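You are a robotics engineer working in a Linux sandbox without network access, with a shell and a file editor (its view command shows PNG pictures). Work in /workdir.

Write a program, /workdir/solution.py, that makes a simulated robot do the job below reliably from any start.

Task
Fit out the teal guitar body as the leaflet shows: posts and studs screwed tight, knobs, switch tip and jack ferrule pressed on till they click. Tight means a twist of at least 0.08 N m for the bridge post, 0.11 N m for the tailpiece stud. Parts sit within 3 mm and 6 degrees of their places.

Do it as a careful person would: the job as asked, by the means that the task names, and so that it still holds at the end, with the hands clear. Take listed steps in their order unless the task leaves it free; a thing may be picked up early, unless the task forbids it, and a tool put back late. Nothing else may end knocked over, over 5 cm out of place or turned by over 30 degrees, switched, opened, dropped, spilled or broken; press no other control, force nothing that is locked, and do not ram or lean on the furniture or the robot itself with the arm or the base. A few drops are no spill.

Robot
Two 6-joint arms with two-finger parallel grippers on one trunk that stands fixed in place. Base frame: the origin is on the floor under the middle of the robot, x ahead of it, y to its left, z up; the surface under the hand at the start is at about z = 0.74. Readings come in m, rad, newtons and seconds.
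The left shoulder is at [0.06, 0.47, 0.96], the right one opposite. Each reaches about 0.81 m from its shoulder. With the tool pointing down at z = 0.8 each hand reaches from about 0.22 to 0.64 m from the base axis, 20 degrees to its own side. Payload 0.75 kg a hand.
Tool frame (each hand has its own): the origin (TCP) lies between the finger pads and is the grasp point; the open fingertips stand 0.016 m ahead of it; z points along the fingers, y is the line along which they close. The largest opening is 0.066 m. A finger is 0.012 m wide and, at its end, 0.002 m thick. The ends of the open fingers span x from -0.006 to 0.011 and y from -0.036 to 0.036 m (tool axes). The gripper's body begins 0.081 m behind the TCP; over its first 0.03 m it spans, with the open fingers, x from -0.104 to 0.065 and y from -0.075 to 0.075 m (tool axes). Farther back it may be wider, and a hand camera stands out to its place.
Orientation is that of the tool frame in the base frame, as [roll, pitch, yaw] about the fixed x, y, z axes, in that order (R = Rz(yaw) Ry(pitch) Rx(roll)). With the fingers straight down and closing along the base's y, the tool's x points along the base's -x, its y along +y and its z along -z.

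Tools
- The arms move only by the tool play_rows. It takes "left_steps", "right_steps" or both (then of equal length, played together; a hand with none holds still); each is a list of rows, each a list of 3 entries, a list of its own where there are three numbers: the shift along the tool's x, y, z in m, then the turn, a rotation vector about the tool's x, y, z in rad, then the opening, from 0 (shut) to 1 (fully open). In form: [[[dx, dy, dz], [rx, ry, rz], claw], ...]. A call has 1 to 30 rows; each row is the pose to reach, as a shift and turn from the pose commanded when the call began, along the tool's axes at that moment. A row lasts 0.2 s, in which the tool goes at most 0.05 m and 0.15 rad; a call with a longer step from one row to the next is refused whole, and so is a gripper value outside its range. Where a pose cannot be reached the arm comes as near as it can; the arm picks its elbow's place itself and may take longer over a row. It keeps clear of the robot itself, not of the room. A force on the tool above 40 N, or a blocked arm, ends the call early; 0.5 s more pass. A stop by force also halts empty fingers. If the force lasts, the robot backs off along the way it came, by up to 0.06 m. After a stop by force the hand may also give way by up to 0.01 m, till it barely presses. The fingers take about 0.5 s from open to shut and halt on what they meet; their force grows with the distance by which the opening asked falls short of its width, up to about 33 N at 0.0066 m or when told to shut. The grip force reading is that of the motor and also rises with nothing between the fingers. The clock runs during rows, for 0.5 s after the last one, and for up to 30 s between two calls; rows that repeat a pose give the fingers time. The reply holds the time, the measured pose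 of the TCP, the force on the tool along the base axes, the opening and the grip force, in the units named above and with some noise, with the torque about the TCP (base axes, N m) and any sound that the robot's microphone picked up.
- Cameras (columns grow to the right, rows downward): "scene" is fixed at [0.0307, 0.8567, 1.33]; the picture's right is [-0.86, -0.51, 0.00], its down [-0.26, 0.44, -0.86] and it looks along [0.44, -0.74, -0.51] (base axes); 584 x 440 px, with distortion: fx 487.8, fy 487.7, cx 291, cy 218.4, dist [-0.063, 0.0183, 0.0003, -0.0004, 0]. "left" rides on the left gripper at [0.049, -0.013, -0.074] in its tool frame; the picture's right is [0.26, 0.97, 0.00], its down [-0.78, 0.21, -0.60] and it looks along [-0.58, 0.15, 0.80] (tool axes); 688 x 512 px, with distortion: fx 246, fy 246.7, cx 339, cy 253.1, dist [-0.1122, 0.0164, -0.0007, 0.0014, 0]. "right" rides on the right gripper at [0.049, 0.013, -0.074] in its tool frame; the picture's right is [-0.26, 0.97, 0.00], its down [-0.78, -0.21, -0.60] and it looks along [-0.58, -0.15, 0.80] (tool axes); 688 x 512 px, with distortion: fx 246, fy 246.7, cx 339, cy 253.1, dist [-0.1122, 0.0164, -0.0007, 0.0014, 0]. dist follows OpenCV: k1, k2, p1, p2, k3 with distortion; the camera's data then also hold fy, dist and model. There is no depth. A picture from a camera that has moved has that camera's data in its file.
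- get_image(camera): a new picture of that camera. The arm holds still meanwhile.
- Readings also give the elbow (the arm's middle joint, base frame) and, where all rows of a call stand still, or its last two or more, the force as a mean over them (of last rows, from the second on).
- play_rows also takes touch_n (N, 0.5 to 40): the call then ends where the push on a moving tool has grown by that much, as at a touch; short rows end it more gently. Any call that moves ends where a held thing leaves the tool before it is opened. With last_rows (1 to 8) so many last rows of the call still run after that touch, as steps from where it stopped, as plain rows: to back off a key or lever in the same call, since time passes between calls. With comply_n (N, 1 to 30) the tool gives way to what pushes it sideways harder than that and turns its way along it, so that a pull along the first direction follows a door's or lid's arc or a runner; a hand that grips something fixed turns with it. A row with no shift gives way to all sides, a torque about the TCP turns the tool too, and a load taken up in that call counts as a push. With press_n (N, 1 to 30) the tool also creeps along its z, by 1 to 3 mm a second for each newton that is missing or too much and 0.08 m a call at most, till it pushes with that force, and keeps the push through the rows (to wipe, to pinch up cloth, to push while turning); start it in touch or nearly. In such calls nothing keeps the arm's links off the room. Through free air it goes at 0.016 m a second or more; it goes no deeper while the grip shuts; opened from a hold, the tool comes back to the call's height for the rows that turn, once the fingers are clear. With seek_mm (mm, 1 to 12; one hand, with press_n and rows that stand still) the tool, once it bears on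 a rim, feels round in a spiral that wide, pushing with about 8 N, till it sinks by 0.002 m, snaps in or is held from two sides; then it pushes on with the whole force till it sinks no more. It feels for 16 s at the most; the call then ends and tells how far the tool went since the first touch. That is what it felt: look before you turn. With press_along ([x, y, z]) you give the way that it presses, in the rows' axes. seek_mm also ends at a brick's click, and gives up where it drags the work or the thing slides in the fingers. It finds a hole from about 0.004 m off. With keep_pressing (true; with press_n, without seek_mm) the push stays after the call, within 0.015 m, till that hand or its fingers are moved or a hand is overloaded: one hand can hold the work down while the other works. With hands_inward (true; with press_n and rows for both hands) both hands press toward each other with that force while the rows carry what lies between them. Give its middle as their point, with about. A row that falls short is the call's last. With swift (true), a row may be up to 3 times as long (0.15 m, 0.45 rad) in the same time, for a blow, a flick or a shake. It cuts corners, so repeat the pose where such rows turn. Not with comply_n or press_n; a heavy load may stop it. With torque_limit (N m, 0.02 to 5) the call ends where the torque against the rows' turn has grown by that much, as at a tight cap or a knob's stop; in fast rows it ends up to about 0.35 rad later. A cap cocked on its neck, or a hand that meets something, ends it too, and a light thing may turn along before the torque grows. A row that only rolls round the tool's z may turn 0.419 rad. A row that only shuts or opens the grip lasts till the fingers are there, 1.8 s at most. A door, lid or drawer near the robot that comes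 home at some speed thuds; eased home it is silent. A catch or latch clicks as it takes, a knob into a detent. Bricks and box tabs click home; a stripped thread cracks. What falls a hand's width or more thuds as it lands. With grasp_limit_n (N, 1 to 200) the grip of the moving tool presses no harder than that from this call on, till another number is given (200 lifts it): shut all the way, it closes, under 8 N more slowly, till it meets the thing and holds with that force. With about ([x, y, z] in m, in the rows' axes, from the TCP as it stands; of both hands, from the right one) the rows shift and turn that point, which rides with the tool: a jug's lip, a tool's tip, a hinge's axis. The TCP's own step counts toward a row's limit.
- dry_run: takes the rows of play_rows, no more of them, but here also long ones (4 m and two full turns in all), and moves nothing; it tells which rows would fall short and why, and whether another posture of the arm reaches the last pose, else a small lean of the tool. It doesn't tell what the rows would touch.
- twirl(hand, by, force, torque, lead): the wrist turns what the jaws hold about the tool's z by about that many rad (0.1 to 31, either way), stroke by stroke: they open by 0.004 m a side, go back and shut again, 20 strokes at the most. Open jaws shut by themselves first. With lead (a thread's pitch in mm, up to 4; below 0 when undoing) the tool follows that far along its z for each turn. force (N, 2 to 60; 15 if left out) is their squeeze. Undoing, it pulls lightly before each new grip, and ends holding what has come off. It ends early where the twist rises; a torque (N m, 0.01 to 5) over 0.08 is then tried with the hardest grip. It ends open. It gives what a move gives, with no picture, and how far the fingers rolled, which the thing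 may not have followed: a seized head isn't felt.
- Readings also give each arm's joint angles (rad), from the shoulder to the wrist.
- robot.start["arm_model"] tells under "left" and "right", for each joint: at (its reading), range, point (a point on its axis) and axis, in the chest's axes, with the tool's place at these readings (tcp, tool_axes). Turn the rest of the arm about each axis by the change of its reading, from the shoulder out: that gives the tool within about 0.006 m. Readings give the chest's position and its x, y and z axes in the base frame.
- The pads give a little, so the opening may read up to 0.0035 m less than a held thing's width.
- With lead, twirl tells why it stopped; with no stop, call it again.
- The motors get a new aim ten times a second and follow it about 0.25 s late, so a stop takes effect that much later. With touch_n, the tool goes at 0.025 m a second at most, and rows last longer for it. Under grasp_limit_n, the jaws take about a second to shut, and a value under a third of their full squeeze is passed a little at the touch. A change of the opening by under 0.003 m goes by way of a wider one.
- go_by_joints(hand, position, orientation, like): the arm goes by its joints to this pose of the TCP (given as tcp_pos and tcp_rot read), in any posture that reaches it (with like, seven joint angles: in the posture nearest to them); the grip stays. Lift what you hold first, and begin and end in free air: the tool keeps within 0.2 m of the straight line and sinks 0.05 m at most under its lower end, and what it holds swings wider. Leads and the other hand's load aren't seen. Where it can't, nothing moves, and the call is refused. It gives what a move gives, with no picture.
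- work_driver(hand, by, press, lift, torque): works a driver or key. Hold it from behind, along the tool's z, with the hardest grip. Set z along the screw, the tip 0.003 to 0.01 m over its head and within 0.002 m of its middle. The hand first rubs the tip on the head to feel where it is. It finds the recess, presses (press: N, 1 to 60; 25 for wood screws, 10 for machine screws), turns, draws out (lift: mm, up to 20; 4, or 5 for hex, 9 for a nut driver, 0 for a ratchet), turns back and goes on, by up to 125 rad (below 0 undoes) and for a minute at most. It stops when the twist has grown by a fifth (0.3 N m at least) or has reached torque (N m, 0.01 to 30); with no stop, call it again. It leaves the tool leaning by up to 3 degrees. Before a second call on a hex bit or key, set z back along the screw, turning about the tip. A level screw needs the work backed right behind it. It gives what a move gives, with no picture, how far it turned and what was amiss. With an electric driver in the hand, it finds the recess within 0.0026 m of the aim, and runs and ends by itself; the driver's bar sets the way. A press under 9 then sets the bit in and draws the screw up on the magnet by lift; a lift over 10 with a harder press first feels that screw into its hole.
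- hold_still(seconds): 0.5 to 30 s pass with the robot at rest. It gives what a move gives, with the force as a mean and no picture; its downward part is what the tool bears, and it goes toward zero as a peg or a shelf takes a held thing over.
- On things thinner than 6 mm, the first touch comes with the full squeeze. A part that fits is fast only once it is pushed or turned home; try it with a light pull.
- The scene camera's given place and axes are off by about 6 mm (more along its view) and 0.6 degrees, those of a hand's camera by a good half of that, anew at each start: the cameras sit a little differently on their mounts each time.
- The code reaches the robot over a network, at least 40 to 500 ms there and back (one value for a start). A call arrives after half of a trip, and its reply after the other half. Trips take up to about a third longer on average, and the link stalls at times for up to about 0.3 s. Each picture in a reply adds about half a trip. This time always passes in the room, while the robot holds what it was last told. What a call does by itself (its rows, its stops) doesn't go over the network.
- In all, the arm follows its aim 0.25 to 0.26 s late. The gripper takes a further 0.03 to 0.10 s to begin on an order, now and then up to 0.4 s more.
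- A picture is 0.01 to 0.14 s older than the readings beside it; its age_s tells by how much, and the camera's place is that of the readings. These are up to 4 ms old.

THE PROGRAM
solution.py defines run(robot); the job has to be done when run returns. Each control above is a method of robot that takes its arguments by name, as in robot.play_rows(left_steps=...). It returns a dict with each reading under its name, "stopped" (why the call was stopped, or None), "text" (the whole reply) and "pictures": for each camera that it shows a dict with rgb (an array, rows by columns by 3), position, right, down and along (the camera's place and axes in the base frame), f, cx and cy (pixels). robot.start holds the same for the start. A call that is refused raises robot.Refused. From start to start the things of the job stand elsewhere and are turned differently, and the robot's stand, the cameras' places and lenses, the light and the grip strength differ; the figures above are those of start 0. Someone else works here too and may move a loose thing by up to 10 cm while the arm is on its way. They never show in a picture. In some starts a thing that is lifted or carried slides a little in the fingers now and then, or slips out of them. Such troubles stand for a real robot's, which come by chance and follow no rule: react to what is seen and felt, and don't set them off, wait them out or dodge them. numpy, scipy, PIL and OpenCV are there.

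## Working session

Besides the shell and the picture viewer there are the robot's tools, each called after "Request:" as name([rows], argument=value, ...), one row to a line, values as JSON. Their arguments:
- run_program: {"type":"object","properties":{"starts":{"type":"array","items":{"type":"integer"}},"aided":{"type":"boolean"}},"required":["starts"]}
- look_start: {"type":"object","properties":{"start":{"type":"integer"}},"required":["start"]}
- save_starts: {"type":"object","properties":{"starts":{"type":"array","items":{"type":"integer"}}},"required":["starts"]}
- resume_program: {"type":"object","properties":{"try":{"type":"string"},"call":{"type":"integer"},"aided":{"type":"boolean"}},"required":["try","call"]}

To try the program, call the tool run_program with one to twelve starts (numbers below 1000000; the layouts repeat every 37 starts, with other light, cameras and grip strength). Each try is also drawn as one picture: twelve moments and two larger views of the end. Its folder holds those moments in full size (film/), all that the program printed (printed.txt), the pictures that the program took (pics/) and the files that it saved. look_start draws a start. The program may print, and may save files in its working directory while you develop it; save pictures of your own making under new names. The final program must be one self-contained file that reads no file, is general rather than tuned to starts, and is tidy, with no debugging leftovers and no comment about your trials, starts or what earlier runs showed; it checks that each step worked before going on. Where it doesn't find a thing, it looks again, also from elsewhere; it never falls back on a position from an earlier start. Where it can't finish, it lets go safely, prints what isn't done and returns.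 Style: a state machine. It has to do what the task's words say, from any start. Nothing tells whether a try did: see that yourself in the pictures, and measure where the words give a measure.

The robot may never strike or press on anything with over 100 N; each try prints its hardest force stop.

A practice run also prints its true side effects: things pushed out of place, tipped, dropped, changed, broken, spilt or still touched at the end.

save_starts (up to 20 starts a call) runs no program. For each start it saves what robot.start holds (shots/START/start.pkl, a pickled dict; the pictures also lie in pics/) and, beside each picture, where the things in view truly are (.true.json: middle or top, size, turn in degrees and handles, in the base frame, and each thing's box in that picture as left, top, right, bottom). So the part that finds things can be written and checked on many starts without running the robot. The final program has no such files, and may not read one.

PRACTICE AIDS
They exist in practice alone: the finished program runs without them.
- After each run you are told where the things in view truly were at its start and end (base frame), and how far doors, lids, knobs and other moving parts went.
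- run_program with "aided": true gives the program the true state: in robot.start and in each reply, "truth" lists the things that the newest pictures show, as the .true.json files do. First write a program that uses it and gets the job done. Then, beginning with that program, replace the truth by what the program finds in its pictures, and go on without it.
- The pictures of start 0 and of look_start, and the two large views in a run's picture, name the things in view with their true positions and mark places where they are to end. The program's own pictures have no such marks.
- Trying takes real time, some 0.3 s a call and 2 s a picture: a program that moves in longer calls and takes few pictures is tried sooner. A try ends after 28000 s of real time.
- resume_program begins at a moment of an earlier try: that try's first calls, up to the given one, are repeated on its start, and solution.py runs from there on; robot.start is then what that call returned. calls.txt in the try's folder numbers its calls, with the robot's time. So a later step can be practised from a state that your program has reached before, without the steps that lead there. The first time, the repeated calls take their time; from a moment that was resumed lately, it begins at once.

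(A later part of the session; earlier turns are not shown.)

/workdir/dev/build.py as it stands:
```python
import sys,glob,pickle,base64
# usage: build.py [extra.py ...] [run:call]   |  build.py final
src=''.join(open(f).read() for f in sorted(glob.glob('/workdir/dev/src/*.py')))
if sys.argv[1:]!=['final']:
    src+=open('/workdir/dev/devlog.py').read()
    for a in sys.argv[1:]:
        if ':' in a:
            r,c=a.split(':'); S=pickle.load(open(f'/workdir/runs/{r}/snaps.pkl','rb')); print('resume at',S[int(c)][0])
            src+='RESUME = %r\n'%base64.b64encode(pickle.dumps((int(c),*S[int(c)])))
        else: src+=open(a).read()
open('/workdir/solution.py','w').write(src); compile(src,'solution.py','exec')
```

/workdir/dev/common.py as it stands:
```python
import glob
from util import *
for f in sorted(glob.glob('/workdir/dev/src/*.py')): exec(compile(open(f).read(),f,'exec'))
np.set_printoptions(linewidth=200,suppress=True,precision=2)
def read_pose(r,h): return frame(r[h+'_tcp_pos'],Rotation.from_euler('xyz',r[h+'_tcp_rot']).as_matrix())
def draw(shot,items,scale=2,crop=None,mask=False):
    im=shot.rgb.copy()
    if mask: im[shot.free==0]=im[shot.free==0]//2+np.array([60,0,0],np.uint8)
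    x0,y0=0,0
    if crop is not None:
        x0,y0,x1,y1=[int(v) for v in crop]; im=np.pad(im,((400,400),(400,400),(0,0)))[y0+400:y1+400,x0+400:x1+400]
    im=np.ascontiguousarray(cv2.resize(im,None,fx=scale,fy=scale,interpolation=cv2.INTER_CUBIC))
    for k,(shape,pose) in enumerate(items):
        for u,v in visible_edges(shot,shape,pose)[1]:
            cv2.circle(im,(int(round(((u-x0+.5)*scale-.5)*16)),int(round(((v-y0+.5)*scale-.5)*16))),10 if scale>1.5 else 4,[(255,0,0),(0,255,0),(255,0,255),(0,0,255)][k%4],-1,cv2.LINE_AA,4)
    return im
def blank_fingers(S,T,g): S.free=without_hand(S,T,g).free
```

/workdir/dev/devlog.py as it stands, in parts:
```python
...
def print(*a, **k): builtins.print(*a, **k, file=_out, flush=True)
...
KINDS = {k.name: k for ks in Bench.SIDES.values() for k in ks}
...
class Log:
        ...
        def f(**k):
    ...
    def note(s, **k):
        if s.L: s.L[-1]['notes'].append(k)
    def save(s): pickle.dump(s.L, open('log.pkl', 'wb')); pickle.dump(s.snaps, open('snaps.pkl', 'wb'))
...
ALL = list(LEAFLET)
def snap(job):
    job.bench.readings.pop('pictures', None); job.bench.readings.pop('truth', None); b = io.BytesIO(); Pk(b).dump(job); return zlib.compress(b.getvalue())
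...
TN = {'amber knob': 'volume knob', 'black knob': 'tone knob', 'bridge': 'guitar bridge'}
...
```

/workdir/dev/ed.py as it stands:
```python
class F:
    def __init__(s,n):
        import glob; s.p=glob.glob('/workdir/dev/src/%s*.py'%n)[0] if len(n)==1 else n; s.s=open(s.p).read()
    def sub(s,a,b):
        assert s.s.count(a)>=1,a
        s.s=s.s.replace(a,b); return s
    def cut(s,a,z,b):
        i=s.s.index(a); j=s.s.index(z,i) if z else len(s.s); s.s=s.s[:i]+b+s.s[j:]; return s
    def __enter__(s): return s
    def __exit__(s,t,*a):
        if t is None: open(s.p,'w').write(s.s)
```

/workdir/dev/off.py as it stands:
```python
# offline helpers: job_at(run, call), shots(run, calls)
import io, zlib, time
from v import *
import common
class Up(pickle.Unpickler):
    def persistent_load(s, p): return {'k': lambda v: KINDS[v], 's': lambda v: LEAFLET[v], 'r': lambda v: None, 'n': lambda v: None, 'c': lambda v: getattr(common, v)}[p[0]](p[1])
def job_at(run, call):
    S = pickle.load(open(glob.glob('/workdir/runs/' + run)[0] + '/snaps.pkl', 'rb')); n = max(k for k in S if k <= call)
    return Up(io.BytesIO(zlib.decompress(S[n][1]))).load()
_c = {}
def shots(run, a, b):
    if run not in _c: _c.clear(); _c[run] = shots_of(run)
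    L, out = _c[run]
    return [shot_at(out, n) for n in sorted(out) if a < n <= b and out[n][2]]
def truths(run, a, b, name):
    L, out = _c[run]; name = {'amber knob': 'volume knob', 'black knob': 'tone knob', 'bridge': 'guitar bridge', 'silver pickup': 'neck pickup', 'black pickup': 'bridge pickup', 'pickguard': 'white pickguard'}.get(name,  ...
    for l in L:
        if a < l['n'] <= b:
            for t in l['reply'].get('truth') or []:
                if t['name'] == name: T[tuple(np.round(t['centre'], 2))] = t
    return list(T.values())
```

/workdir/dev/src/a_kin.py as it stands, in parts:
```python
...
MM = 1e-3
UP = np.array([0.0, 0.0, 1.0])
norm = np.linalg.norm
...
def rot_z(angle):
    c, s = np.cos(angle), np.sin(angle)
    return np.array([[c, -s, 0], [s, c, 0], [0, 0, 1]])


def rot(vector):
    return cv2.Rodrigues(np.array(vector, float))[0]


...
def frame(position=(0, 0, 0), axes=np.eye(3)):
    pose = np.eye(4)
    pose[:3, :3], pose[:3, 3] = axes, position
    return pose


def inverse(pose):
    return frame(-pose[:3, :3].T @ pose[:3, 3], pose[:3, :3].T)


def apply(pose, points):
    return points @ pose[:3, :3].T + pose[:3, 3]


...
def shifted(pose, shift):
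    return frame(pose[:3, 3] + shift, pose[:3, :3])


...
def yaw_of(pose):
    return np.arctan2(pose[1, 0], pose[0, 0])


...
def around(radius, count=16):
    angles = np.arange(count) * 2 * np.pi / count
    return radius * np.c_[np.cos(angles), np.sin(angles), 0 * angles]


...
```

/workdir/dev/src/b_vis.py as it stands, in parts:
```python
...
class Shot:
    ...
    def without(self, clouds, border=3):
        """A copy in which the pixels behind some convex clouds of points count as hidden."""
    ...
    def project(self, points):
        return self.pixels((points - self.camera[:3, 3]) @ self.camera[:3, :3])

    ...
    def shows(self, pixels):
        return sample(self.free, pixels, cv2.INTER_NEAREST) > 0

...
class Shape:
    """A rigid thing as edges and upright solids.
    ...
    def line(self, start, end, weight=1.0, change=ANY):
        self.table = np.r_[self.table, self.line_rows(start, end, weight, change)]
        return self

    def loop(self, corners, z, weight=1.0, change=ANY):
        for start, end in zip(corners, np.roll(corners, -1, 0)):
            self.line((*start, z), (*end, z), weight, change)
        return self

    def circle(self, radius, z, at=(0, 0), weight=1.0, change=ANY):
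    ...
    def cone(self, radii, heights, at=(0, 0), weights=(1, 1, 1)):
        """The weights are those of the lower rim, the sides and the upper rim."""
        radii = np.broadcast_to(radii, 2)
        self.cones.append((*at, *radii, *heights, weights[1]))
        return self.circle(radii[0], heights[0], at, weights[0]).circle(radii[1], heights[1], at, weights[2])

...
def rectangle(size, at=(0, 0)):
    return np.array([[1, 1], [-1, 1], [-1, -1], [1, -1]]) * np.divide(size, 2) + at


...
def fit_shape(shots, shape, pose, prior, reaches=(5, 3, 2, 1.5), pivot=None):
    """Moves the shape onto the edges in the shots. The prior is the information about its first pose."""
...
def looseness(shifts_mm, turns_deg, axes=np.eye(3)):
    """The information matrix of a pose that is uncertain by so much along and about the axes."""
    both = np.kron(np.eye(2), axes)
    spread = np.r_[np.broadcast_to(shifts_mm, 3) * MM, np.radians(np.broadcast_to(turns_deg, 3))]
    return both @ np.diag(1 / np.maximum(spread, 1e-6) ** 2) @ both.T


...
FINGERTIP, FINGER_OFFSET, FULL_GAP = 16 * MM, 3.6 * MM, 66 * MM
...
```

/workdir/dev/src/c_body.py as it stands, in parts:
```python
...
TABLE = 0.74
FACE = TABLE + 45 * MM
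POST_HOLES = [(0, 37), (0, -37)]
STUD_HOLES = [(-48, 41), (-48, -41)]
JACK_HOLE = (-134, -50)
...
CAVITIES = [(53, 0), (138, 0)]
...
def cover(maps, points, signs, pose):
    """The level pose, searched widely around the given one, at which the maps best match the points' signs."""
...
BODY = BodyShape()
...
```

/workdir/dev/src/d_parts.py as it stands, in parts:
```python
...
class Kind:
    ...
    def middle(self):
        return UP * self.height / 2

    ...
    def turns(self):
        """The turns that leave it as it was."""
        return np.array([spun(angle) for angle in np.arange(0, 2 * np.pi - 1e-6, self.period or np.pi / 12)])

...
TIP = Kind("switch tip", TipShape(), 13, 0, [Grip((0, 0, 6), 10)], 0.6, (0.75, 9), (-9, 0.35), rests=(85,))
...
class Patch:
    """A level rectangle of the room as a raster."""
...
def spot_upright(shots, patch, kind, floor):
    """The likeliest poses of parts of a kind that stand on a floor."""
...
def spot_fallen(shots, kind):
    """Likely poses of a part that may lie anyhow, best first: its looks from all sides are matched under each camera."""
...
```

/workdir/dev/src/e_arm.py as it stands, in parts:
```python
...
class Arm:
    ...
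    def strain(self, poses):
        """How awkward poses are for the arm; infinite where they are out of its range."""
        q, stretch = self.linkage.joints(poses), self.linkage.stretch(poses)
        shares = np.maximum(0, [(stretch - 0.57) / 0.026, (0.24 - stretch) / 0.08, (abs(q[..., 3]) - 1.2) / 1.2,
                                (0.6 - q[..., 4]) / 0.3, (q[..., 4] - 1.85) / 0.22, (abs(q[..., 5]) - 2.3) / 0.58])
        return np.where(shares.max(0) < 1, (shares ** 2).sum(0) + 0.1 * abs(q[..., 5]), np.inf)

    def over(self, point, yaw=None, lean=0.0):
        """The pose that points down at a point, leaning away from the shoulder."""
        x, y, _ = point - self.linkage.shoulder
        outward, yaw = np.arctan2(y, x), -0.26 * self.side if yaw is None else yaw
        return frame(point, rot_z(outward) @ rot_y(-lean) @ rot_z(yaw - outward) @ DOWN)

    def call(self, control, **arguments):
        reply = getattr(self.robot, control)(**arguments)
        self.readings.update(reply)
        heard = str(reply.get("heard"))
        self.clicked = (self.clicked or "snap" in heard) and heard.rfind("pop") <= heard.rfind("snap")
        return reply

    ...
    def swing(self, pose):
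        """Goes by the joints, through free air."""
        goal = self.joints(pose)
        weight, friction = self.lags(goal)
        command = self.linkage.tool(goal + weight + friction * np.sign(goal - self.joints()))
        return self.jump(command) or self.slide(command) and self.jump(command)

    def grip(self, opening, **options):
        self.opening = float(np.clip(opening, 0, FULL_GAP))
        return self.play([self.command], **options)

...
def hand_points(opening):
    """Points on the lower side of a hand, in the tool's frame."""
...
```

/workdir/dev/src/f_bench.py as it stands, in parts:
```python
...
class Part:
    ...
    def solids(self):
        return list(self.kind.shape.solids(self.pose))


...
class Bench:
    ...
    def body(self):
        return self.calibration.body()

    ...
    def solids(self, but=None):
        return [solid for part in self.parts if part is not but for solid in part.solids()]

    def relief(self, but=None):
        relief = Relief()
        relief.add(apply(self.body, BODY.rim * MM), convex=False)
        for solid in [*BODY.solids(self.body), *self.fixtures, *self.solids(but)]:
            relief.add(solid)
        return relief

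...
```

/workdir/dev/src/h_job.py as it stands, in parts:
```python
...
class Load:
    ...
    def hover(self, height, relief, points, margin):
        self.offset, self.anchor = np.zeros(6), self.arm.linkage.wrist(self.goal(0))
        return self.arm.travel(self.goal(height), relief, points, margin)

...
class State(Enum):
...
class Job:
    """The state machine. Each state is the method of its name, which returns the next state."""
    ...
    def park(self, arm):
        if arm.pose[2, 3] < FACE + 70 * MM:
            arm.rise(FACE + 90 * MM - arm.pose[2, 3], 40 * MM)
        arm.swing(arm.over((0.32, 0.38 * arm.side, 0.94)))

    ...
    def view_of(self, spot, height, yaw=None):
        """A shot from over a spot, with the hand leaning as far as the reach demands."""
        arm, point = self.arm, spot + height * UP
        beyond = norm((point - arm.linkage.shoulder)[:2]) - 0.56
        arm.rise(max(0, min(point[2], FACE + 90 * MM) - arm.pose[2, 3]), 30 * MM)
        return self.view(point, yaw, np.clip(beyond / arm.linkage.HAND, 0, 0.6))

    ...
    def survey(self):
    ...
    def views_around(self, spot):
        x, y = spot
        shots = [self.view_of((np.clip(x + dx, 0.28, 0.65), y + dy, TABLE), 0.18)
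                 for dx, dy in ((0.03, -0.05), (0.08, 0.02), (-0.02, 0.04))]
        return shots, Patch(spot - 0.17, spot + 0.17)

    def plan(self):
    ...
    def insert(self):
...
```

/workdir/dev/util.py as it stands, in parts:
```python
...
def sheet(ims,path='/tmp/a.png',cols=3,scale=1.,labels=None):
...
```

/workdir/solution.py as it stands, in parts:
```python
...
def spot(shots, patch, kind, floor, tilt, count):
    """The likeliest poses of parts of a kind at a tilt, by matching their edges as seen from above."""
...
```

```bash
cd /workdir/dev && cat > /tmp/e.py <<'EOF'
import sys; sys.path.insert(0,'/workdir/dev')
from ed import F
with F('f') as f:
    f.sub("for guess in spot(shots, patch, kind, floor, np.radians(tilt), 10 if kind is TIP else 4):","for guess in spot_upright(shots, patch, kind, floor):")
    f.sub("product((0, *kind.rests), floors)","product((0,), floors)")
with F('h') as f:
    f.cut('    def views_around(self, spot):','    def plan(self):','''    def views_around(self, spot, yaw=None):
        """Four shots of the surroundings of a spot, and the patch that they cover."""
        x, y = np.clip(spot[0], 0.3, 0.6), spot[1]
        self.arm.opening = FULL_GAP
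        shots = [self.view_of((x + dx, y + dy, TABLE), 0.18, yaw)
                 for dx, dy in ((-0.01, -0.05), (-0.02, 0.05), (0.07, 0.05), (0.08, -0.05))]
        return shots, Patch(spot - 0.17, spot + 0.17)

''')
    f.sub('''        self.arm.swing(self.arm.over(point, yaw, lean))
''','''        self.arm.swing(self.arm.over(point, yaw, lean))
        self.arm.call("hold_still", seconds=0.5)
''')
EOF
python3 /tmp/e.py; cat > y20.py <<'EOF'

# ---- experiment: drop parts near the body's rim and photograph them
def _drops(job):
    bench = job.bench; job.survey(); dice = np.random.default_rng(int(abs(bench.body[1, 3]) * 1e5))
    order = [0, 2, 3, 5, 6, 7, 8, 10, 11, 12, 13, 14, 16]; used = []
    for n in order:
        job.step = ALL[n]; job.part = job.last_seen = None; job.grasps = job.searches = 0; st = State.PLAN
        print('STEP', n, job.step.kind.name, '#%d t0' % LOG.n)
        while st not in (State.CARRY, State.WITHDRAW) and job.searches < 2: st = getattr(job, st.name.lower())()
        if st is not State.CARRY: continue
        arm, load, kind = job.arm, job.load, job.step.kind
        rim = apply(bench.body, BODY.rim * MM); best = None
        for _ in range(400):
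            p = rim[dice.integers(len(rim))] + np.r_[dice.normal(size=2) * (0.006 if kind.period else 0.02), 0]
            if p[0] > 0.5 or norm((p - arm.linkage.shoulder)[:2]) > 0.57: continue
            d = min([norm((p - u)[:2]) for u in used] + [1])
            if best is None or d > best[0]: best = d, p
        p = best[1]
        pose = frame(p, rot_z(yaw_of(job.part.pose) + dice.normal() * .3)); lean_ = rot(np.r_[dice.normal(size=2) * (.15 if kind.period else .3), 0])
        t2 = frame(p, lean_ @ pose[:3, :3]); t2 = shifted(t2, UP * (FACE - apply(t2, kind.shape.corners)[:, 2].min()))
        if arm.strain(t2 @ inverse(load.hold)) < 5: pose = t2
        load.target = inverse(bench.body) @ pose
        points = apply(load.hold, kind.shape.corners)
        load.hover(22, job.route.relief, np.r_[points, hand_points(arm.gap)], 16 * MM)
        arm.grip(FULL_GAP); arm.call('hold_still', seconds=2)
        bench.parts.remove(job.part); before = LOG.n; blob = snap(job)
        job.views_around(p[:2]); name = {'silver pickup': 'neck pickup', 'black pickup': 'bridge pickup', 'pickguard': 'white pickguard', **TN}.get(kind.name, kind.name)
        T = [t for l in LOG.L[before - LOG.n:] for t in l['reply'].get('truth') or [] if t['name'] == name and all(norm(t['centre'][:2] - q.middle[:2]) > .02 for q in bench.parts if q.kind is kind)]
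        t = min(T, key=lambda t: norm(t['centre'] - p)) if T else None
        print('DROP', kind.name, p / MM, t); LOG.note(drop=kind.name, first=before, truth=t, job=blob)
        c = np.array(t['centre']) if t else p; used.append(c)
        bench.fixtures.append(np.r_[c + around(kind.radius + 3 * MM), c + around(kind.radius) + UP * (t['foot_top_z'][1] - c[2] if t else .02)])
        LOG.save()
    job.park(job.arm)
Job.run = _drops
EOF
python3 build.py y20.py
```

```text
(no output)
```

Request:
run_program(starts=[0,5,7,9], aided=true)

```text
start 0: the program ran to its end; ended at 503 s after 402 calls; force stops 0; side effects: none; picture: runs/019_start0/film.png
truly, at the start (base frame, m): neck pickup middle [0.672, -0.282, 0.752], turned 85.0 degrees; pickup ring middle [0.66, -0.418, 0.744], turned -6.0 degrees; bridge pickup middle [0.325, -0.337, 0.752], turned 70.0 degrees; pickup ring middle [0.433, -0.35, 0.744], turned -70.0 degrees; guitar bridge middle [0.449, -0.511, 0.746], turned 57.0 degrees; tailpiece middle [0.388, -0.26, 0.746], turned 102.0 degrees; white pickguard middle [0.581, 0.375, 0.758], turned -84.0 degrees; switch washer middle [0.5, 0.423, 0.757], turned -84.0 degrees; bridge post middle [0.501, -0.231, 0.754], turned 132.0 degrees; tailpiece stud middle [0.287, -0.253, 0.755], turned 60.0 degrees; bridge post middle [0.516, -0.389, 0.754], turned 56.0 degrees; tailpiece stud middle [0.349, -0.477, 0.755], turned 81.0 degrees; volume knob middle [0.272, 0.405, 0.747], turned -101.0 degrees; volume knob middle [0.416, 0.356, 0.747], turned -4.0 degrees; tone knob middle [0.755, 0.3, 0.747], turned 118.0 degrees; tone knob middle [0.369, 0.435, 0.747], turned -50.0 degrees
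truly, at the end (base frame, m): pickup ring middle [0.66, -0.418, 0.744], turned -6.0 degrees; bridge pickup middle [0.274, -0.082, 0.759], turned 156.0 degrees; pickup ring middle [0.293, 0.026, 0.766], turned -59.0 degrees; guitar bridge middle [0.349, -0.185, 0.746], turned 52.0 degrees; tailpiece middle [0.496, -0.166, 0.79], turned 124.0 degrees; white pickguard middle [0.481, 0.282, 0.772], turned -83.0 degrees; switch washer middle [0.313, 0.122, 0.785], turned -80.0 degrees; bridge post middle [0.379, -0.076, 0.798], turned 141.0 degrees; tailpiece stud middle [0.289, -0.283, 0.749], turned -14.0 degrees; bridge post middle [0.516, -0.389, 0.754], turned 56.0 degrees; tailpiece stud middle [0.349, -0.477, 0.755], turned 81.0 degrees; volume knob middle [0.272, 0.405, 0.747], turned -101.0 degrees; volume knob middle [0.498, 0.19, 0.795], turned -6.0 degrees; tone knob middle [0.755, 0.3, 0.747], turned 118.0 degrees; tone knob middle [0.383, 0.041, 0.791], turned -68.0 degrees; switch tip middle [0.386, 0.143, 0.789], turned -21.0 degrees
calls 402 pics 81 sim 503 wall 545 cpu 47 left [0, 1, 2, 3, 4, 5, 6, 7, 8, 9, 10, 11, 12, 13, 14, 15, 16, 17]

start 5: the program ran to its end; ended at 485 s after 381 calls; force stops 0; side effects: none; picture: runs/019_start5/film.png
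truly, at the start (base frame, m): neck pickup middle [0.337, -0.193, 0.752], turned -91.0 degrees; pickup ring middle [0.578, -0.443, 0.744], turned -137.0 degrees; bridge pickup middle [0.723, -0.279, 0.752], turned 140.0 degrees; pickup ring middle [0.449, -0.194, 0.744], turned 93.0 degrees; guitar bridge middle [0.342, -0.297, 0.746], turned -12.0 degrees; tailpiece middle [0.325, -0.401, 0.746], turned 65.0 degrees; white pickguard middle [0.589, 0.431, 0.758], turned -91.0 degrees; switch washer middle [0.515, 0.488, 0.757], turned -91.0 degrees; bridge post middle [0.467, -0.301, 0.754], turned -109.0 degrees; tailpiece stud middle [0.492, -0.237, 0.755], turned 17.0 degrees; bridge post middle [0.286, -0.339, 0.754], turned 117.0 degrees; tailpiece stud middle [0.392, -0.311, 0.755], turned 44.0 degrees; volume knob middle [0.267, 0.166, 0.747], turned -99.0 degrees; volume knob middle [0.298, 0.401, 0.747], turned -133.0 degrees; tone knob middle [0.409, 0.565, 0.747], turned -150.0 degrees; tone knob middle [0.433, 0.517, 0.747], turned -12.0 degrees
truly, at the end (base frame, m): neck pickup middle [0.36, -0.015, 0.796], turned -74.0 degrees; pickup ring middle [0.578, -0.443, 0.744], turned -137.0 degrees; bridge pickup middle [0.394, -0.076, 0.796], turned 154.0 degrees; pickup ring middle [0.509, -0.113, 0.787], turned 86.0 degrees; guitar bridge middle [0.304, -0.06, 0.746], turned -143.0 degrees; tailpiece middle [0.323, 0.025, 0.771], turned 98.0 degrees; white pickguard middle [0.487, 0.304, 0.779], turned -93.0 degrees; switch washer middle [0.367, 0.298, 0.741], turned -80.0 degrees; bridge post middle [0.369, -0.139, 0.754], turned -77.0 degrees; tailpiece stud middle [0.448, -0.112, 0.778], turned -165.0 degrees; bridge post middle [0.286, -0.339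, 0.754], turned 117.0 degrees; tailpiece stud middle [0.392, -0.311, 0.755], turned 44.0 degrees; volume knob middle [0.448, 0.243, 0.791], turned -95.0 degrees; volume knob middle [0.298, 0.401, 0.747], turned -133.0 degrees; tone knob middle [0.409, 0.565, 0.747], turned -150.0 degrees; tone knob middle [0.399, 0.055, 0.791], turned -1.0 degrees
calls 381 pics 81 sim 485 wall 500 cpu 48 left [0, 1, 2, 3, 4, 5, 6, 7, 8, 9, 10, 11, 12, 13, 14, 15, 16, 17]

start 7: the program ran to its end; ended at 662 s after 387 calls; force stops 0; side effects: gb post0 on the floor; gb tail on the floor; picture: runs/019_start7/film.png
truly, at the start (base frame, m): neck pickup middle [0.352, -0.235, 0.752], turned 92.0 degrees; pickup ring middle [0.743, -0.279, 0.744], turned 24.0 degrees; bridge pickup middle [0.33, -0.312, 0.752], turned -73.0 degrees; pickup ring middle [0.454, -0.265, 0.744], turned 117.0 degrees; guitar bridge middle [0.509, -0.383, 0.746], turned -160.0 degrees; tailpiece middle [0.362, -0.408, 0.746], turned -29.0 degrees; white pickguard middle [0.573, 0.374, 0.758], turned -90.0 degrees; switch washer middle [0.498, 0.43, 0.757], turned -90.0 degrees; bridge post middle [0.44, -0.491, 0.754], turned 89.0 degrees; tailpiece stud middle [0.412, -0.356, 0.755], turned 86.0 degrees; bridge post middle [0.601, -0.493, 0.754], turned 99.0 degrees; tailpiece stud middle [0.629, -0.332, 0.755], turned 136.0 degrees; volume knob middle [0.51, 0.556, 0.747], turned 12.0 degrees; volume knob middle [0.379, 0.35, 0.747], turned -125.0 degrees; tone knob middle [0.739, 0.309, 0.747], turned -170.0 degrees; tone knob middle [0.31, 0.399, 0.747], turned 131.0 degrees
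truly, at the end (base frame, m): neck pickup middle [0.41, -0.139, 0.796], turned 87.0 degrees; pickup ring middle [0.743, -0.279, 0.744], turned 24.0 degrees; bridge pickup middle [0.513, -0.143, 0.796], turned -76.0 degrees; pickup ring middle [0.292, 0.021, 0.766], turned 125.0 degrees; guitar bridge middle [0.308, -0.079, 0.747], turned 11.0 degrees; white pickguard middle [0.491, 0.278, 0.772], turned -53.0 degrees; switch washer middle [0.427, 0.19, 0.785], turned -70.0 degrees; tailpiece stud middle [0.412, -0.356, 0.755], turned 86.0 degrees; bridge post middle [0.601, -0.493, 0.754], turned 99.0 degrees; tailpiece stud middle [0.319, -0.208, 0.755], turned -91.0 degrees; volume knob middle [0.51, 0.556, 0.747], turned 12.0 degrees; volume knob middle [0.346, 0.147, 0.791], turned -128.0 degrees; tone knob middle [0.739, 0.309, 0.747], turned -170.0 degrees; tone knob middle [0.387, 0.276, 0.747], turned -99.0 degrees; switch tip middle [0.284, 0.146, 0.745], turned 50.0 degrees; jack ferrule middle [0.313, 0.248, 0.748], turned 150.0 degrees
calls 387 pics 81 sim 661 wall 579 cpu 48 left [0, 1, 2, 3, 4, 5, 6, 7, 8, 9, 10, 11, 12, 13, 14, 15, 16, 17]

start 9: the program ran to its end; ended at 589 s after 391 calls; force stops 0; side effects: none; picture: runs/019_start9/film.png
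truly, at the start (base frame, m): neck pickup middle [0.35, -0.449, 0.752], turned -1.0 degrees; pickup ring middle [0.291, -0.345, 0.744], turned -21.0 degrees; bridge pickup middle [0.699, -0.231, 0.752], turned 100.0 degrees; pickup ring middle [0.441, -0.467, 0.744], turned -40.0 degrees; guitar bridge middle [0.302, -0.252, 0.746], turned 110.0 degrees; tailpiece middle [0.667, -0.354, 0.746], turned -126.0 degrees; white pickguard middle [0.552, 0.392, 0.758], turned -92.0 degrees; switch washer middle [0.478, 0.45, 0.757], turned -92.0 degrees; bridge post middle [0.623, -0.22, 0.754], turned 44.0 degrees; tailpiece stud middle [0.417, -0.368, 0.755], turned -142.0 degrees; bridge post middle [0.457, -0.297, 0.754], turned 100.0 degrees; tailpiece stud middle [0.453, -0.229, 0.755], turned -20.0 degrees; volume knob middle [0.294, 0.479, 0.747], turned 14.0 degrees; volume knob middle [0.405, 0.288, 0.747], turned -178.0 degrees; tone knob middle [0.344, 0.297, 0.747], turned 112.0 degrees; tone knob middle [0.297, 0.287, 0.747], turned -112.0 degrees
truly, at the end (base frame, m): neck pickup middle [0.31, 0.027, 0.796], turned 1.0 degrees; pickup ring middle [0.393, -0.149, 0.788], turned -41.0 degrees; bridge pickup middle [0.217, 0.092, 0.759], turned 145.0 degrees; pickup ring middle [0.441, -0.467, 0.744], turned -40.0 degrees; guitar bridge middle [0.333, -0.166, 0.79], turned 108.0 degrees; tailpiece middle [0.487, -0.17, 0.79], turned -114.0 degrees; white pickguard middle [0.486, 0.221, 0.785], turned -88.0 degrees; switch washer middle [0.288, 0.156, 0.786], turned -107.0 degrees; bridge post middle [0.267, -0.056, 0.75], turned -28.0 degrees; tailpiece stud middle [0.417, -0.368, 0.755], turned -142.0 degrees; bridge post middle [0.457, -0.297,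 0.754], turned 100.0 degrees; tailpiece stud middle [0.236, -0.224, 0.749], turned -171.0 degrees; volume knob middle [0.294, 0.479, 0.747], turned 14.0 degrees; volume knob middle [0.268, 0.218, 0.747], turned 97.0 degrees; tone knob middle [0.344, 0.297, 0.747], turned 112.0 degrees; tone knob middle [0.356, 0.188, 0.791], turned -81.0 degrees
calls 391 pics 81 sim 588 wall 545 cpu 47 left [0, 1, 2, 3, 4, 5, 6, 7, 8, 9, 10, 11, 12, 13, 14, 15, 16, 17]
```

```bash
cd /workdir/dev && grep -h "DROP\|Error" /workdir/runs/019*/out.txt | sed -E "s/'(name|size|centre)': //g; s/\{'[a-z ]*',//; s/, \[[^]]*\], 'yaw'/ yaw/; s/'//g" | cut -c1-140
```

```text
DROP bridge post [379.5 -78.  785. ]  [0.379, -0.076, 0.798] yaw: 141.0, tilt: 0, foot_top_z: [0.784, 0.813]}
DROP tailpiece [ 498.8 -166.8  785. ]  [0.496, -0.166, 0.79] yaw: 124.0, tilt: 0, foot_top_z: [0.784, 0.796]}
DROP tailpiece stud [ 311.3 -195.   784.9]  [0.289, -0.283, 0.749] yaw: -14.0, tilt: 90, foot_top_z: [0.738, 0.76]}
DROP bridge [ 366.8 -189.2  784.9]  [0.349, -0.185, 0.746] yaw: 52.0, tilt: 0, foot_top_z: [0.74, 0.753]}
DROP black pickup [329.5  28.3 784.9]  [0.274, -0.074, 0.759] yaw: 33.0, tilt: 90, foot_top_z: [0.74, 0.778]}
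DROP silver pickup [322.7  35.8 784.9]  [0.209, 0.107, 0.058] yaw: -173.0, tilt: 0, foot_top_z: [0.046, 0.071]}
DROP pickup ring [337.7  25.5 784.9]  [0.293, 0.026, 0.766] yaw: -59.0, tilt: 31, foot_top_z: [0.74, 0.793]}
DROP pickguard [480.5 249.6 784.9]  [0.48, 0.276, 0.774] yaw: -83.0, tilt: 19, foot_top_z: [0.746, 0.801]}
DROP jack ferrule [325.9 219.2 784.9] None
DROP switch washer [321.  120.2 784.9]  [0.313, 0.122, 0.785] yaw: -80.0, tilt: 0, foot_top_z: [0.784, 0.786]}
DROP switch tip [396.4 150.7 784.9] None
DROP black knob [383.9  36.1 784.9]  [0.383, 0.041, 0.791] yaw: -68.0, tilt: 0, foot_top_z: [0.784, 0.799]}
DROP amber knob [498.8 194.6 784.9]  [0.498, 0.19, 0.795] yaw: -6.0, tilt: 87, foot_top_z: [0.779, 0.812]}
DROP bridge post [ 370.  -141.9  785. ]  [0.369, -0.139, 0.754] yaw: -77.0, tilt: 0, foot_top_z: [0.74, 0.769]}
DROP tailpiece [349.4  21.1 785. ]  [0.323, 0.025, 0.771] yaw: 98.0, tilt: 30, foot_top_z: [0.74, 0.802]}
DROP tailpiece stud [ 487.8 -104.4  785. ]  [0.448, -0.112, 0.778] yaw: -164.0, tilt: 90, foot_top_z: [0.767, 0.79]}
DROP bridge [333.1 -62.3 785. ]  [0.304, -0.06, 0.746] yaw: -143.0, tilt: 162, foot_top_z: [0.736, 0.757]}
DROP black pickup [394.6 -79.9 785. ]  [0.394, -0.076, 0.796] yaw: 154.0, tilt: 0, foot_top_z: [0.784, 0.809]}
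DROP silver pickup [362.2 -21.1 785. ]  [0.36, -0.015, 0.796] yaw: -74.0, tilt: 0, foot_top_z: [0.784, 0.809]}
DROP pickup ring [ 499.2 -115.9  785. ]  [0.509, -0.113, 0.787] yaw: 86.0, tilt: 19, foot_top_z: [0.768, 0.806]}
DROP pickguard [487.5 295.9 785. ]  [0.487, 0.304, 0.779] yaw: -93.0, tilt: 23, foot_top_z: [0.747, 0.811]}
DROP jack ferrule [288.5 226.1 784.9] None
DROP switch washer [370.2 298.8 784.9]  [0.367, 0.298, 0.741] yaw: -80.0, tilt: 0, foot_top_z: [0.74, 0.742]}
DROP switch tip [320.3 127.8 784.9] None
DROP black knob [399.9  53.7 784.9]  [0.399, 0.055, 0.791] yaw: -1.0, tilt: 0, foot_top_z: [0.784, 0.799]}
DROP amber knob [449.3 240.  784.9]  [0.448, 0.243, 0.791] yaw: -95.0, tilt: 0, foot_top_z: [0.784, 0.799]}
DROP bridge post [ 345.3 -116.5  785. ]  [0.472, -0.289, 0.01] yaw: 87.0, tilt: 127, foot_top_z: [-0.01, 0.03]}
DROP tailpiece [316.7  38.7 785. ]  [0.394, 0.06, 0.006] yaw: -163.0, tilt: 0, foot_top_z: [0.0, 0.012]}
DROP tailpiece stud [ 293.6 -141.9  785. ]  [0.319, -0.208, 0.755] yaw: -91.0, tilt: 180, foot_top_z: [0.74, 0.771]}
DROP bridge [329.  -65.5 785. ]  [0.308, -0.079, 0.747] yaw: 11.0, tilt: 90, foot_top_z: [0.74, 0.754]}
DROP black pickup [ 499.1 -140.5  785. ]  [0.513, -0.143, 0.796] yaw: -76.0, tilt: 0, foot_top_z: [0.784, 0.809]}
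DROP silver pickup [ 405.9 -145.8  785. ]  [0.41, -0.139, 0.796] yaw: 87.0, tilt: 0, foot_top_z: [0.784, 0.809]}
DROP pickup ring [315.6  25.  785. ]  [0.292, 0.021, 0.766] yaw: 125.0, tilt: 29, foot_top_z: [0.74, 0.791]}
DROP pickguard [485.3 244.6 785. ]  [0.491, 0.278, 0.772] yaw: -53.0, tilt: 19, foot_top_z: [0.747, 0.797]}
DROP jack ferrule [302.2 232.4 785. ] None
DROP switch washer [420.5 186.9 785. ]  [0.427, 0.19, 0.785] yaw: -70.0, tilt: 0, foot_top_z: [0.784, 0.786]}
DROP switch tip [260.9 130.8 785. ] None
DROP black knob [388.7 282.5 785. ]  [0.387, 0.276, 0.747] yaw: -99.0, tilt: 180, foot_top_z: [0.74, 0.755]}
DROP amber knob [340.5 143.9 785. ]  [0.346, 0.147, 0.791] yaw: -128.0, tilt: 0, foot_top_z: [0.784, 0.799]}
DROP bridge post [272.4 -81.6 785. ]  [0.267, -0.056, 0.75] yaw: -28.0, tilt: 59, foot_top_z: [0.733, 0.768]}
DROP tailpiece [ 498.8 -165.7  785. ]  [0.487, -0.17, 0.79] yaw: -114.0, tilt: 0, foot_top_z: [0.784, 0.796]}
DROP tailpiece stud [ 326.7 -184.2  784.9]  [0.236, -0.224, 0.749] yaw: -171.0, tilt: 90, foot_top_z: [0.737, 0.76]}
DROP bridge [ 347.5 -160.9  784.9]  [0.333, -0.166, 0.79] yaw: 108.0, tilt: 0, foot_top_z: [0.784, 0.797]}
DROP black pickup [289.4  47.2 784.9]  [0.217, 0.092, 0.759] yaw: 145.0, tilt: 90, foot_top_z: [0.74, 0.778]}
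DROP silver pickup [315.9  29.7 784.9]  [0.31, 0.027, 0.796] yaw: 1.0, tilt: 0, foot_top_z: [0.784, 0.809]}
DROP pickup ring [ 396.9 -125.3  784.9]  [0.393, -0.149, 0.788] yaw: -41.0, tilt: 39, foot_top_z: [0.77, 0.806]}
DROP pickguard [493.9 235.3 784.9]  [0.486, 0.221, 0.785] yaw: -88.0, tilt: 0, foot_top_z: [0.784, 0.787]}
DROP jack ferrule [319.1 252.8 784.9] None
DROP switch washer [296.1 158.9 784.9]  [0.288, 0.156, 0.786] yaw: -107.0, tilt: 4, foot_top_z: [0.784, 0.788]}
DROP switch tip [406.4 258.3 784.9] None
DROP black knob [365.  185.6 784.9]  [0.356, 0.188, 0.791] yaw: -81.0, tilt: 0, foot_top_z: [0.784, 0.799]}
DROP amber knob [268.7 212.6 784.9]  [0.268, 0.218, 0.747] yaw: 97.0, tilt: 180, foot_top_z: [0.74, 0.755]}
```

```bash
cd /workdir/dev && cat > drops.py <<'EOF'
from off import *
import off
def cases(runs=('019_start0','019_start5','019_start7','019_start9')):
    for run in runs:
        shots(run,0,0); L,out=off._c[run]
        for l in L:
            for n in l['notes']:
                if 'drop' in n:
                    t=n['truth']; k=KINDS[n['drop']]
                    yield run[-1]+':'+str(l['n']),k,t,(lambda run=run,n=n,l=l:(shots(run,n['first'],l['n']),Up(io.BytesIO(zlib.decompress(n['job']))).load()))
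if __name__=='__main__':
    ims=[];lab=[]
    for tag,k,t,get in cases():
        if t and t['centre'][2]>.5 and t['tilt']>5:
            S,j=get(); c=np.array(t['centre']); V=[s for s in S if s.shows(s.project(c[None]))[0]]
            if not V: print(tag,'unseen'); continue
            s=min(V,key=lambda s:norm(s.camera[:3,3]+(.04,0,0)-c)); u,v=s.project(c); h=30 if not k.period else 70 if k.radius<.06 else 110
            ims.append(cv2.resize(draw(s,[],1,(u-h,v-h,u+h,v+h)),(210,210),interpolation=cv2.INTER_CUBIC)); lab.append('%s t%d n%d'%(tag,t['tilt'],len(V)))
    sheet(ims,cols=6,labels=lab)
EOF
python3 drops.py
```

```text
(no output)
```

View /tmp/a.png

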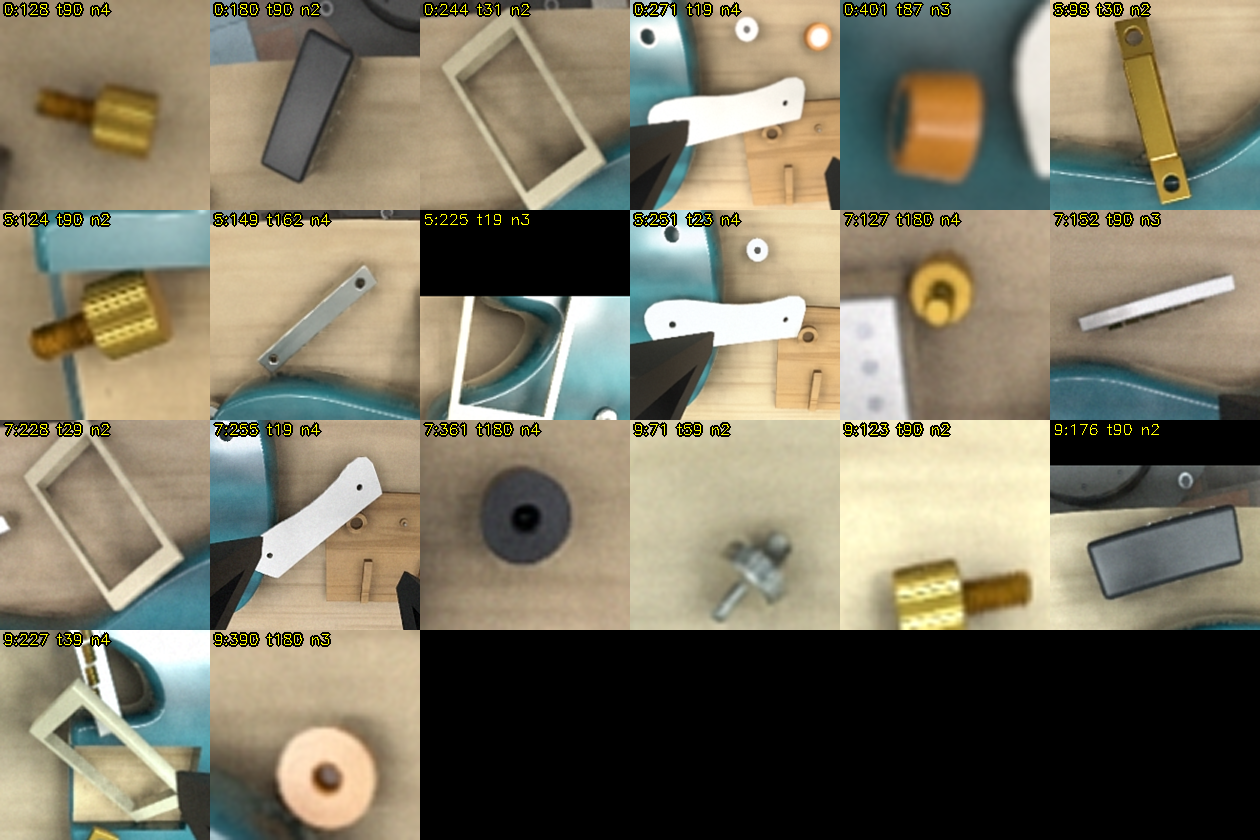

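```bash
cd /workdir/dev && cat > /tmp/e.py <<'EOF'
import sys; sys.path.insert(0,'/workdir/dev')
from ed import F
with F('c') as f:
    f.sub('''        squares = ([rectangle((40, 72), at) for at in CAVITIES] + [rectangle((72, 54), (212, 0))]
                   + [rectangle((14, 14), at) for at in POST_HOLES + STUD_HOLES + [JACK_HOLE]]
''','''        squares = (POCKETS + [rectangle((14, 14), at) for at in POST_HOLES + STUD_HOLES + [JACK_HOLE]]
''')
    f.sub('''BODY_OUTLINE = np''','''POCKETS = [rectangle((39.4, 71.3), at) for at in CAVITIES] + [rectangle((66, 54), (209, 0))]
POCKET_DEPTH = 15
BODY_OUTLINE = np''')
    f.cut('''        for at in CAVITIES:
            self.loop(''','        angles = np.radians','''        self.loop(POCKETS[0], 0).loop(POCKETS[1], 0)
        for start, end in zip(POCKETS[2], POCKETS[2][1:]):
            self.line((*start, 0), (*end, 0))
''')
with F('d') as f:
    f.sub('''    return Shape().cone((12.3, 11.45), (0, 14.2), weights=(0.7, 1, 0.8)).cone(7.6, (14.2, 15.3), weights=(0, 0, 1))''','''    shape = Shape().cone((12.3, 11.45), (0, 14.2), weights=(0.7, 1, 0.8)).circle(3.2, 0, weight=2)
    return shape.cone(7.6, (14.2, 15.3), weights=(0, 0, 1))''')
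    f.sub('def spot_fallen(shots, kind):','def spot_fallen(shots, kind, relief):')
    f.sub('Patch(shot.camera[:2, 3] - 0.12, shot.camera[:2, 3] + 0.12, cell)','Patch(shot.camera[:2, 3] - (0.09, 0.12), shot.camera[:2, 3] + (0.15, 0.12), cell)')
    f.sub('''                sight = shot.camera[:3, 3] - (*place, level)
                axes = rot(np.cross(UP, sight / norm(sight))) @ rot_z(turns[cell]) @ attitude
                guesses.append((scores[cell], frame((*place, level), axes) @ frame(-kind.middle)))
''','''                sight = (shot.camera[:3, 3] - (*place, level)) / norm(shot.camera[:3, 3] - (*place, level))
                pose = frame((*place, level), rot(np.cross(UP, sight)) @ rot_z(turns[cell]) @ attitude) @ frame(-kind.middle)
                shifts = np.arange(-16, 17, 2)[:, None] * MM * sight
                lowest = np.argmax(relief.buries(apply(pose, kind.filling) + shifts[:, None]) < 0.05)
                if lowest:
                    guesses.append((scores[cell], shifted(pose, shifts[lowest])))
''')
with F('e') as f:
    f.cut('    def add(self, points, convex=True):','    @cached_property','''    def fill(self, outline, height):
        cv2.fillPoly(self.heights, [np.ascontiguousarray(self.cells(outline)[:, ::-1], np.int32)], float(height))

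    def add(self, points):
        """Raises the area that the points span to the highest of them."""
        cells = self.cells(points)
        (top, left), (bottom, right) = cells.min(0), cells.max(0) + 1
        outline = cv2.convexHull(np.ascontiguousarray((cells - (top, left))[:, ::-1], np.int32))
        area = cv2.fillPoly(np.zeros((bottom - top, right - left), np.float32), [outline], float(points[:, 2].max()))
        self.heights[top:bottom, left:right] = np.maximum(self.heights[top:bottom, left:right], area)

    def buries(self, points):
        """The share of the points that lie under the surface."""
        cells = self.cells(points)
        return (self.heights[cells[..., 0], cells[..., 1]] > points[..., 2]).mean(-1)

''')
with F('f') as f:
    f.sub('''        relief.add(apply(self.body, BODY.rim * MM), convex=False)
''','''        relief.fill(apply(self.body, BODY.rim * MM), FACE)
        for pocket in POCKETS:
            relief.fill(apply(self.body, np.c_[pocket, np.zeros(4)] * MM), FACE - POCKET_DEPTH * MM)
''')
EOF
python3 /tmp/e.py; cat > t2.py <<'EOF'
from drops import *
import sys
def extra():
    for run,a,b,name in [('018_start2',604,614,'silver pickup'),('018_start8',365,374,'tailpiece stud'),('018_start6',26,34,'bridge post')]:
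        S=shots(run,a,b); k=KINDS[name]; j=job_at(run,b-1 if b>34 else b); t=max(truths(run,a,b,name),key=lambda t:t['tilt'])
        j.bench.parts=[p for p in j.bench.parts if norm(p.middle-t['centre'])>.015 or p.kind is not k]
        yield run[-1]+':x',k,t,(lambda:(S,j))
out=[]
for tag,k,t,get in (extra() if sys.argv[1]=='x' else cases(['019_start'+c for c in sys.argv[1]])):
    S,j=get(); B=j.bench; relief=B.relief()
    known=[*BODY.solids(B.body),*B.solids(),*B.fixtures]
    t0=time.time(); G=spot_fallen([s.without(known,1) for s in S],k,relief); t1=time.time()
    R=[(n,fit_shape(S,k.shape,g,looseness((4,4,6),10),(6,4,2.5,1.5),apply(g,k.middle))) for n,g in enumerate(G[:150])]
    out.append((tag,k.name,t,G[:150],[(n,f.pose,f.support,f.length) for n,f in R])); print(tag,len(G),'%.0f %.0f'%(t1-t0,time.time()-t1),end='; ',flush=True)
pickle.dump(out,open('/tmp/fallen%s.pkl'%sys.argv[1],'wb'))
EOF
export OMP_NUM_THREADS=1 OPENBLAS_NUM_THREADS=1; (python3 t2.py 05; python3 t2.py x) > /tmp/o1 2>&1 & python3 t2.py 79 >/tmp/o2 2>&1; wait; cat /tmp/o1; tail -c 200 /tmp/o2
```

```text
0:77 147 7 6; 0:103 789 6 8; 0:128 113 7 3; 0:153 709 7 8; 0:180 845 12 6; 0:214 839 13 6; 0:244 394 6 9; 0:271 763 13 3; 0:298 106 7 4; 0:325 107 9 3; 0:351 106 5 3; 0:376 96 10 4; 0:401 104 9 4; 5:72 136 7 6; 5:98 719 7 7; 5:124 139 8 5; 5:149 702 8 9; 5:175 853 13 7; 5:200 868 16 7; 5:225 485 8 10; 5:251 639 13 3; 5:276 100 7 3; 5:302 139 8 4; 5:328 106 4 3; 5:353 106 7 4; 5:380 100 8 3; 2:x 752 10 5; 8:x 109 8 3; 6:x 104 6 3; 4; 9:71 149 7 6; 9:98 646 7 8; 9:123 129 8 4; 9:148 657 7 9; 9:176 938 12 7; 9:202 807 13 7; 9:227 246 7 11; 9:253 677 12 3; 9:278 119 6 4; 9:304 110 8 4; 9:338 127 4 3; 9:364 103 9 4; 9:390 107 8 4; 
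```

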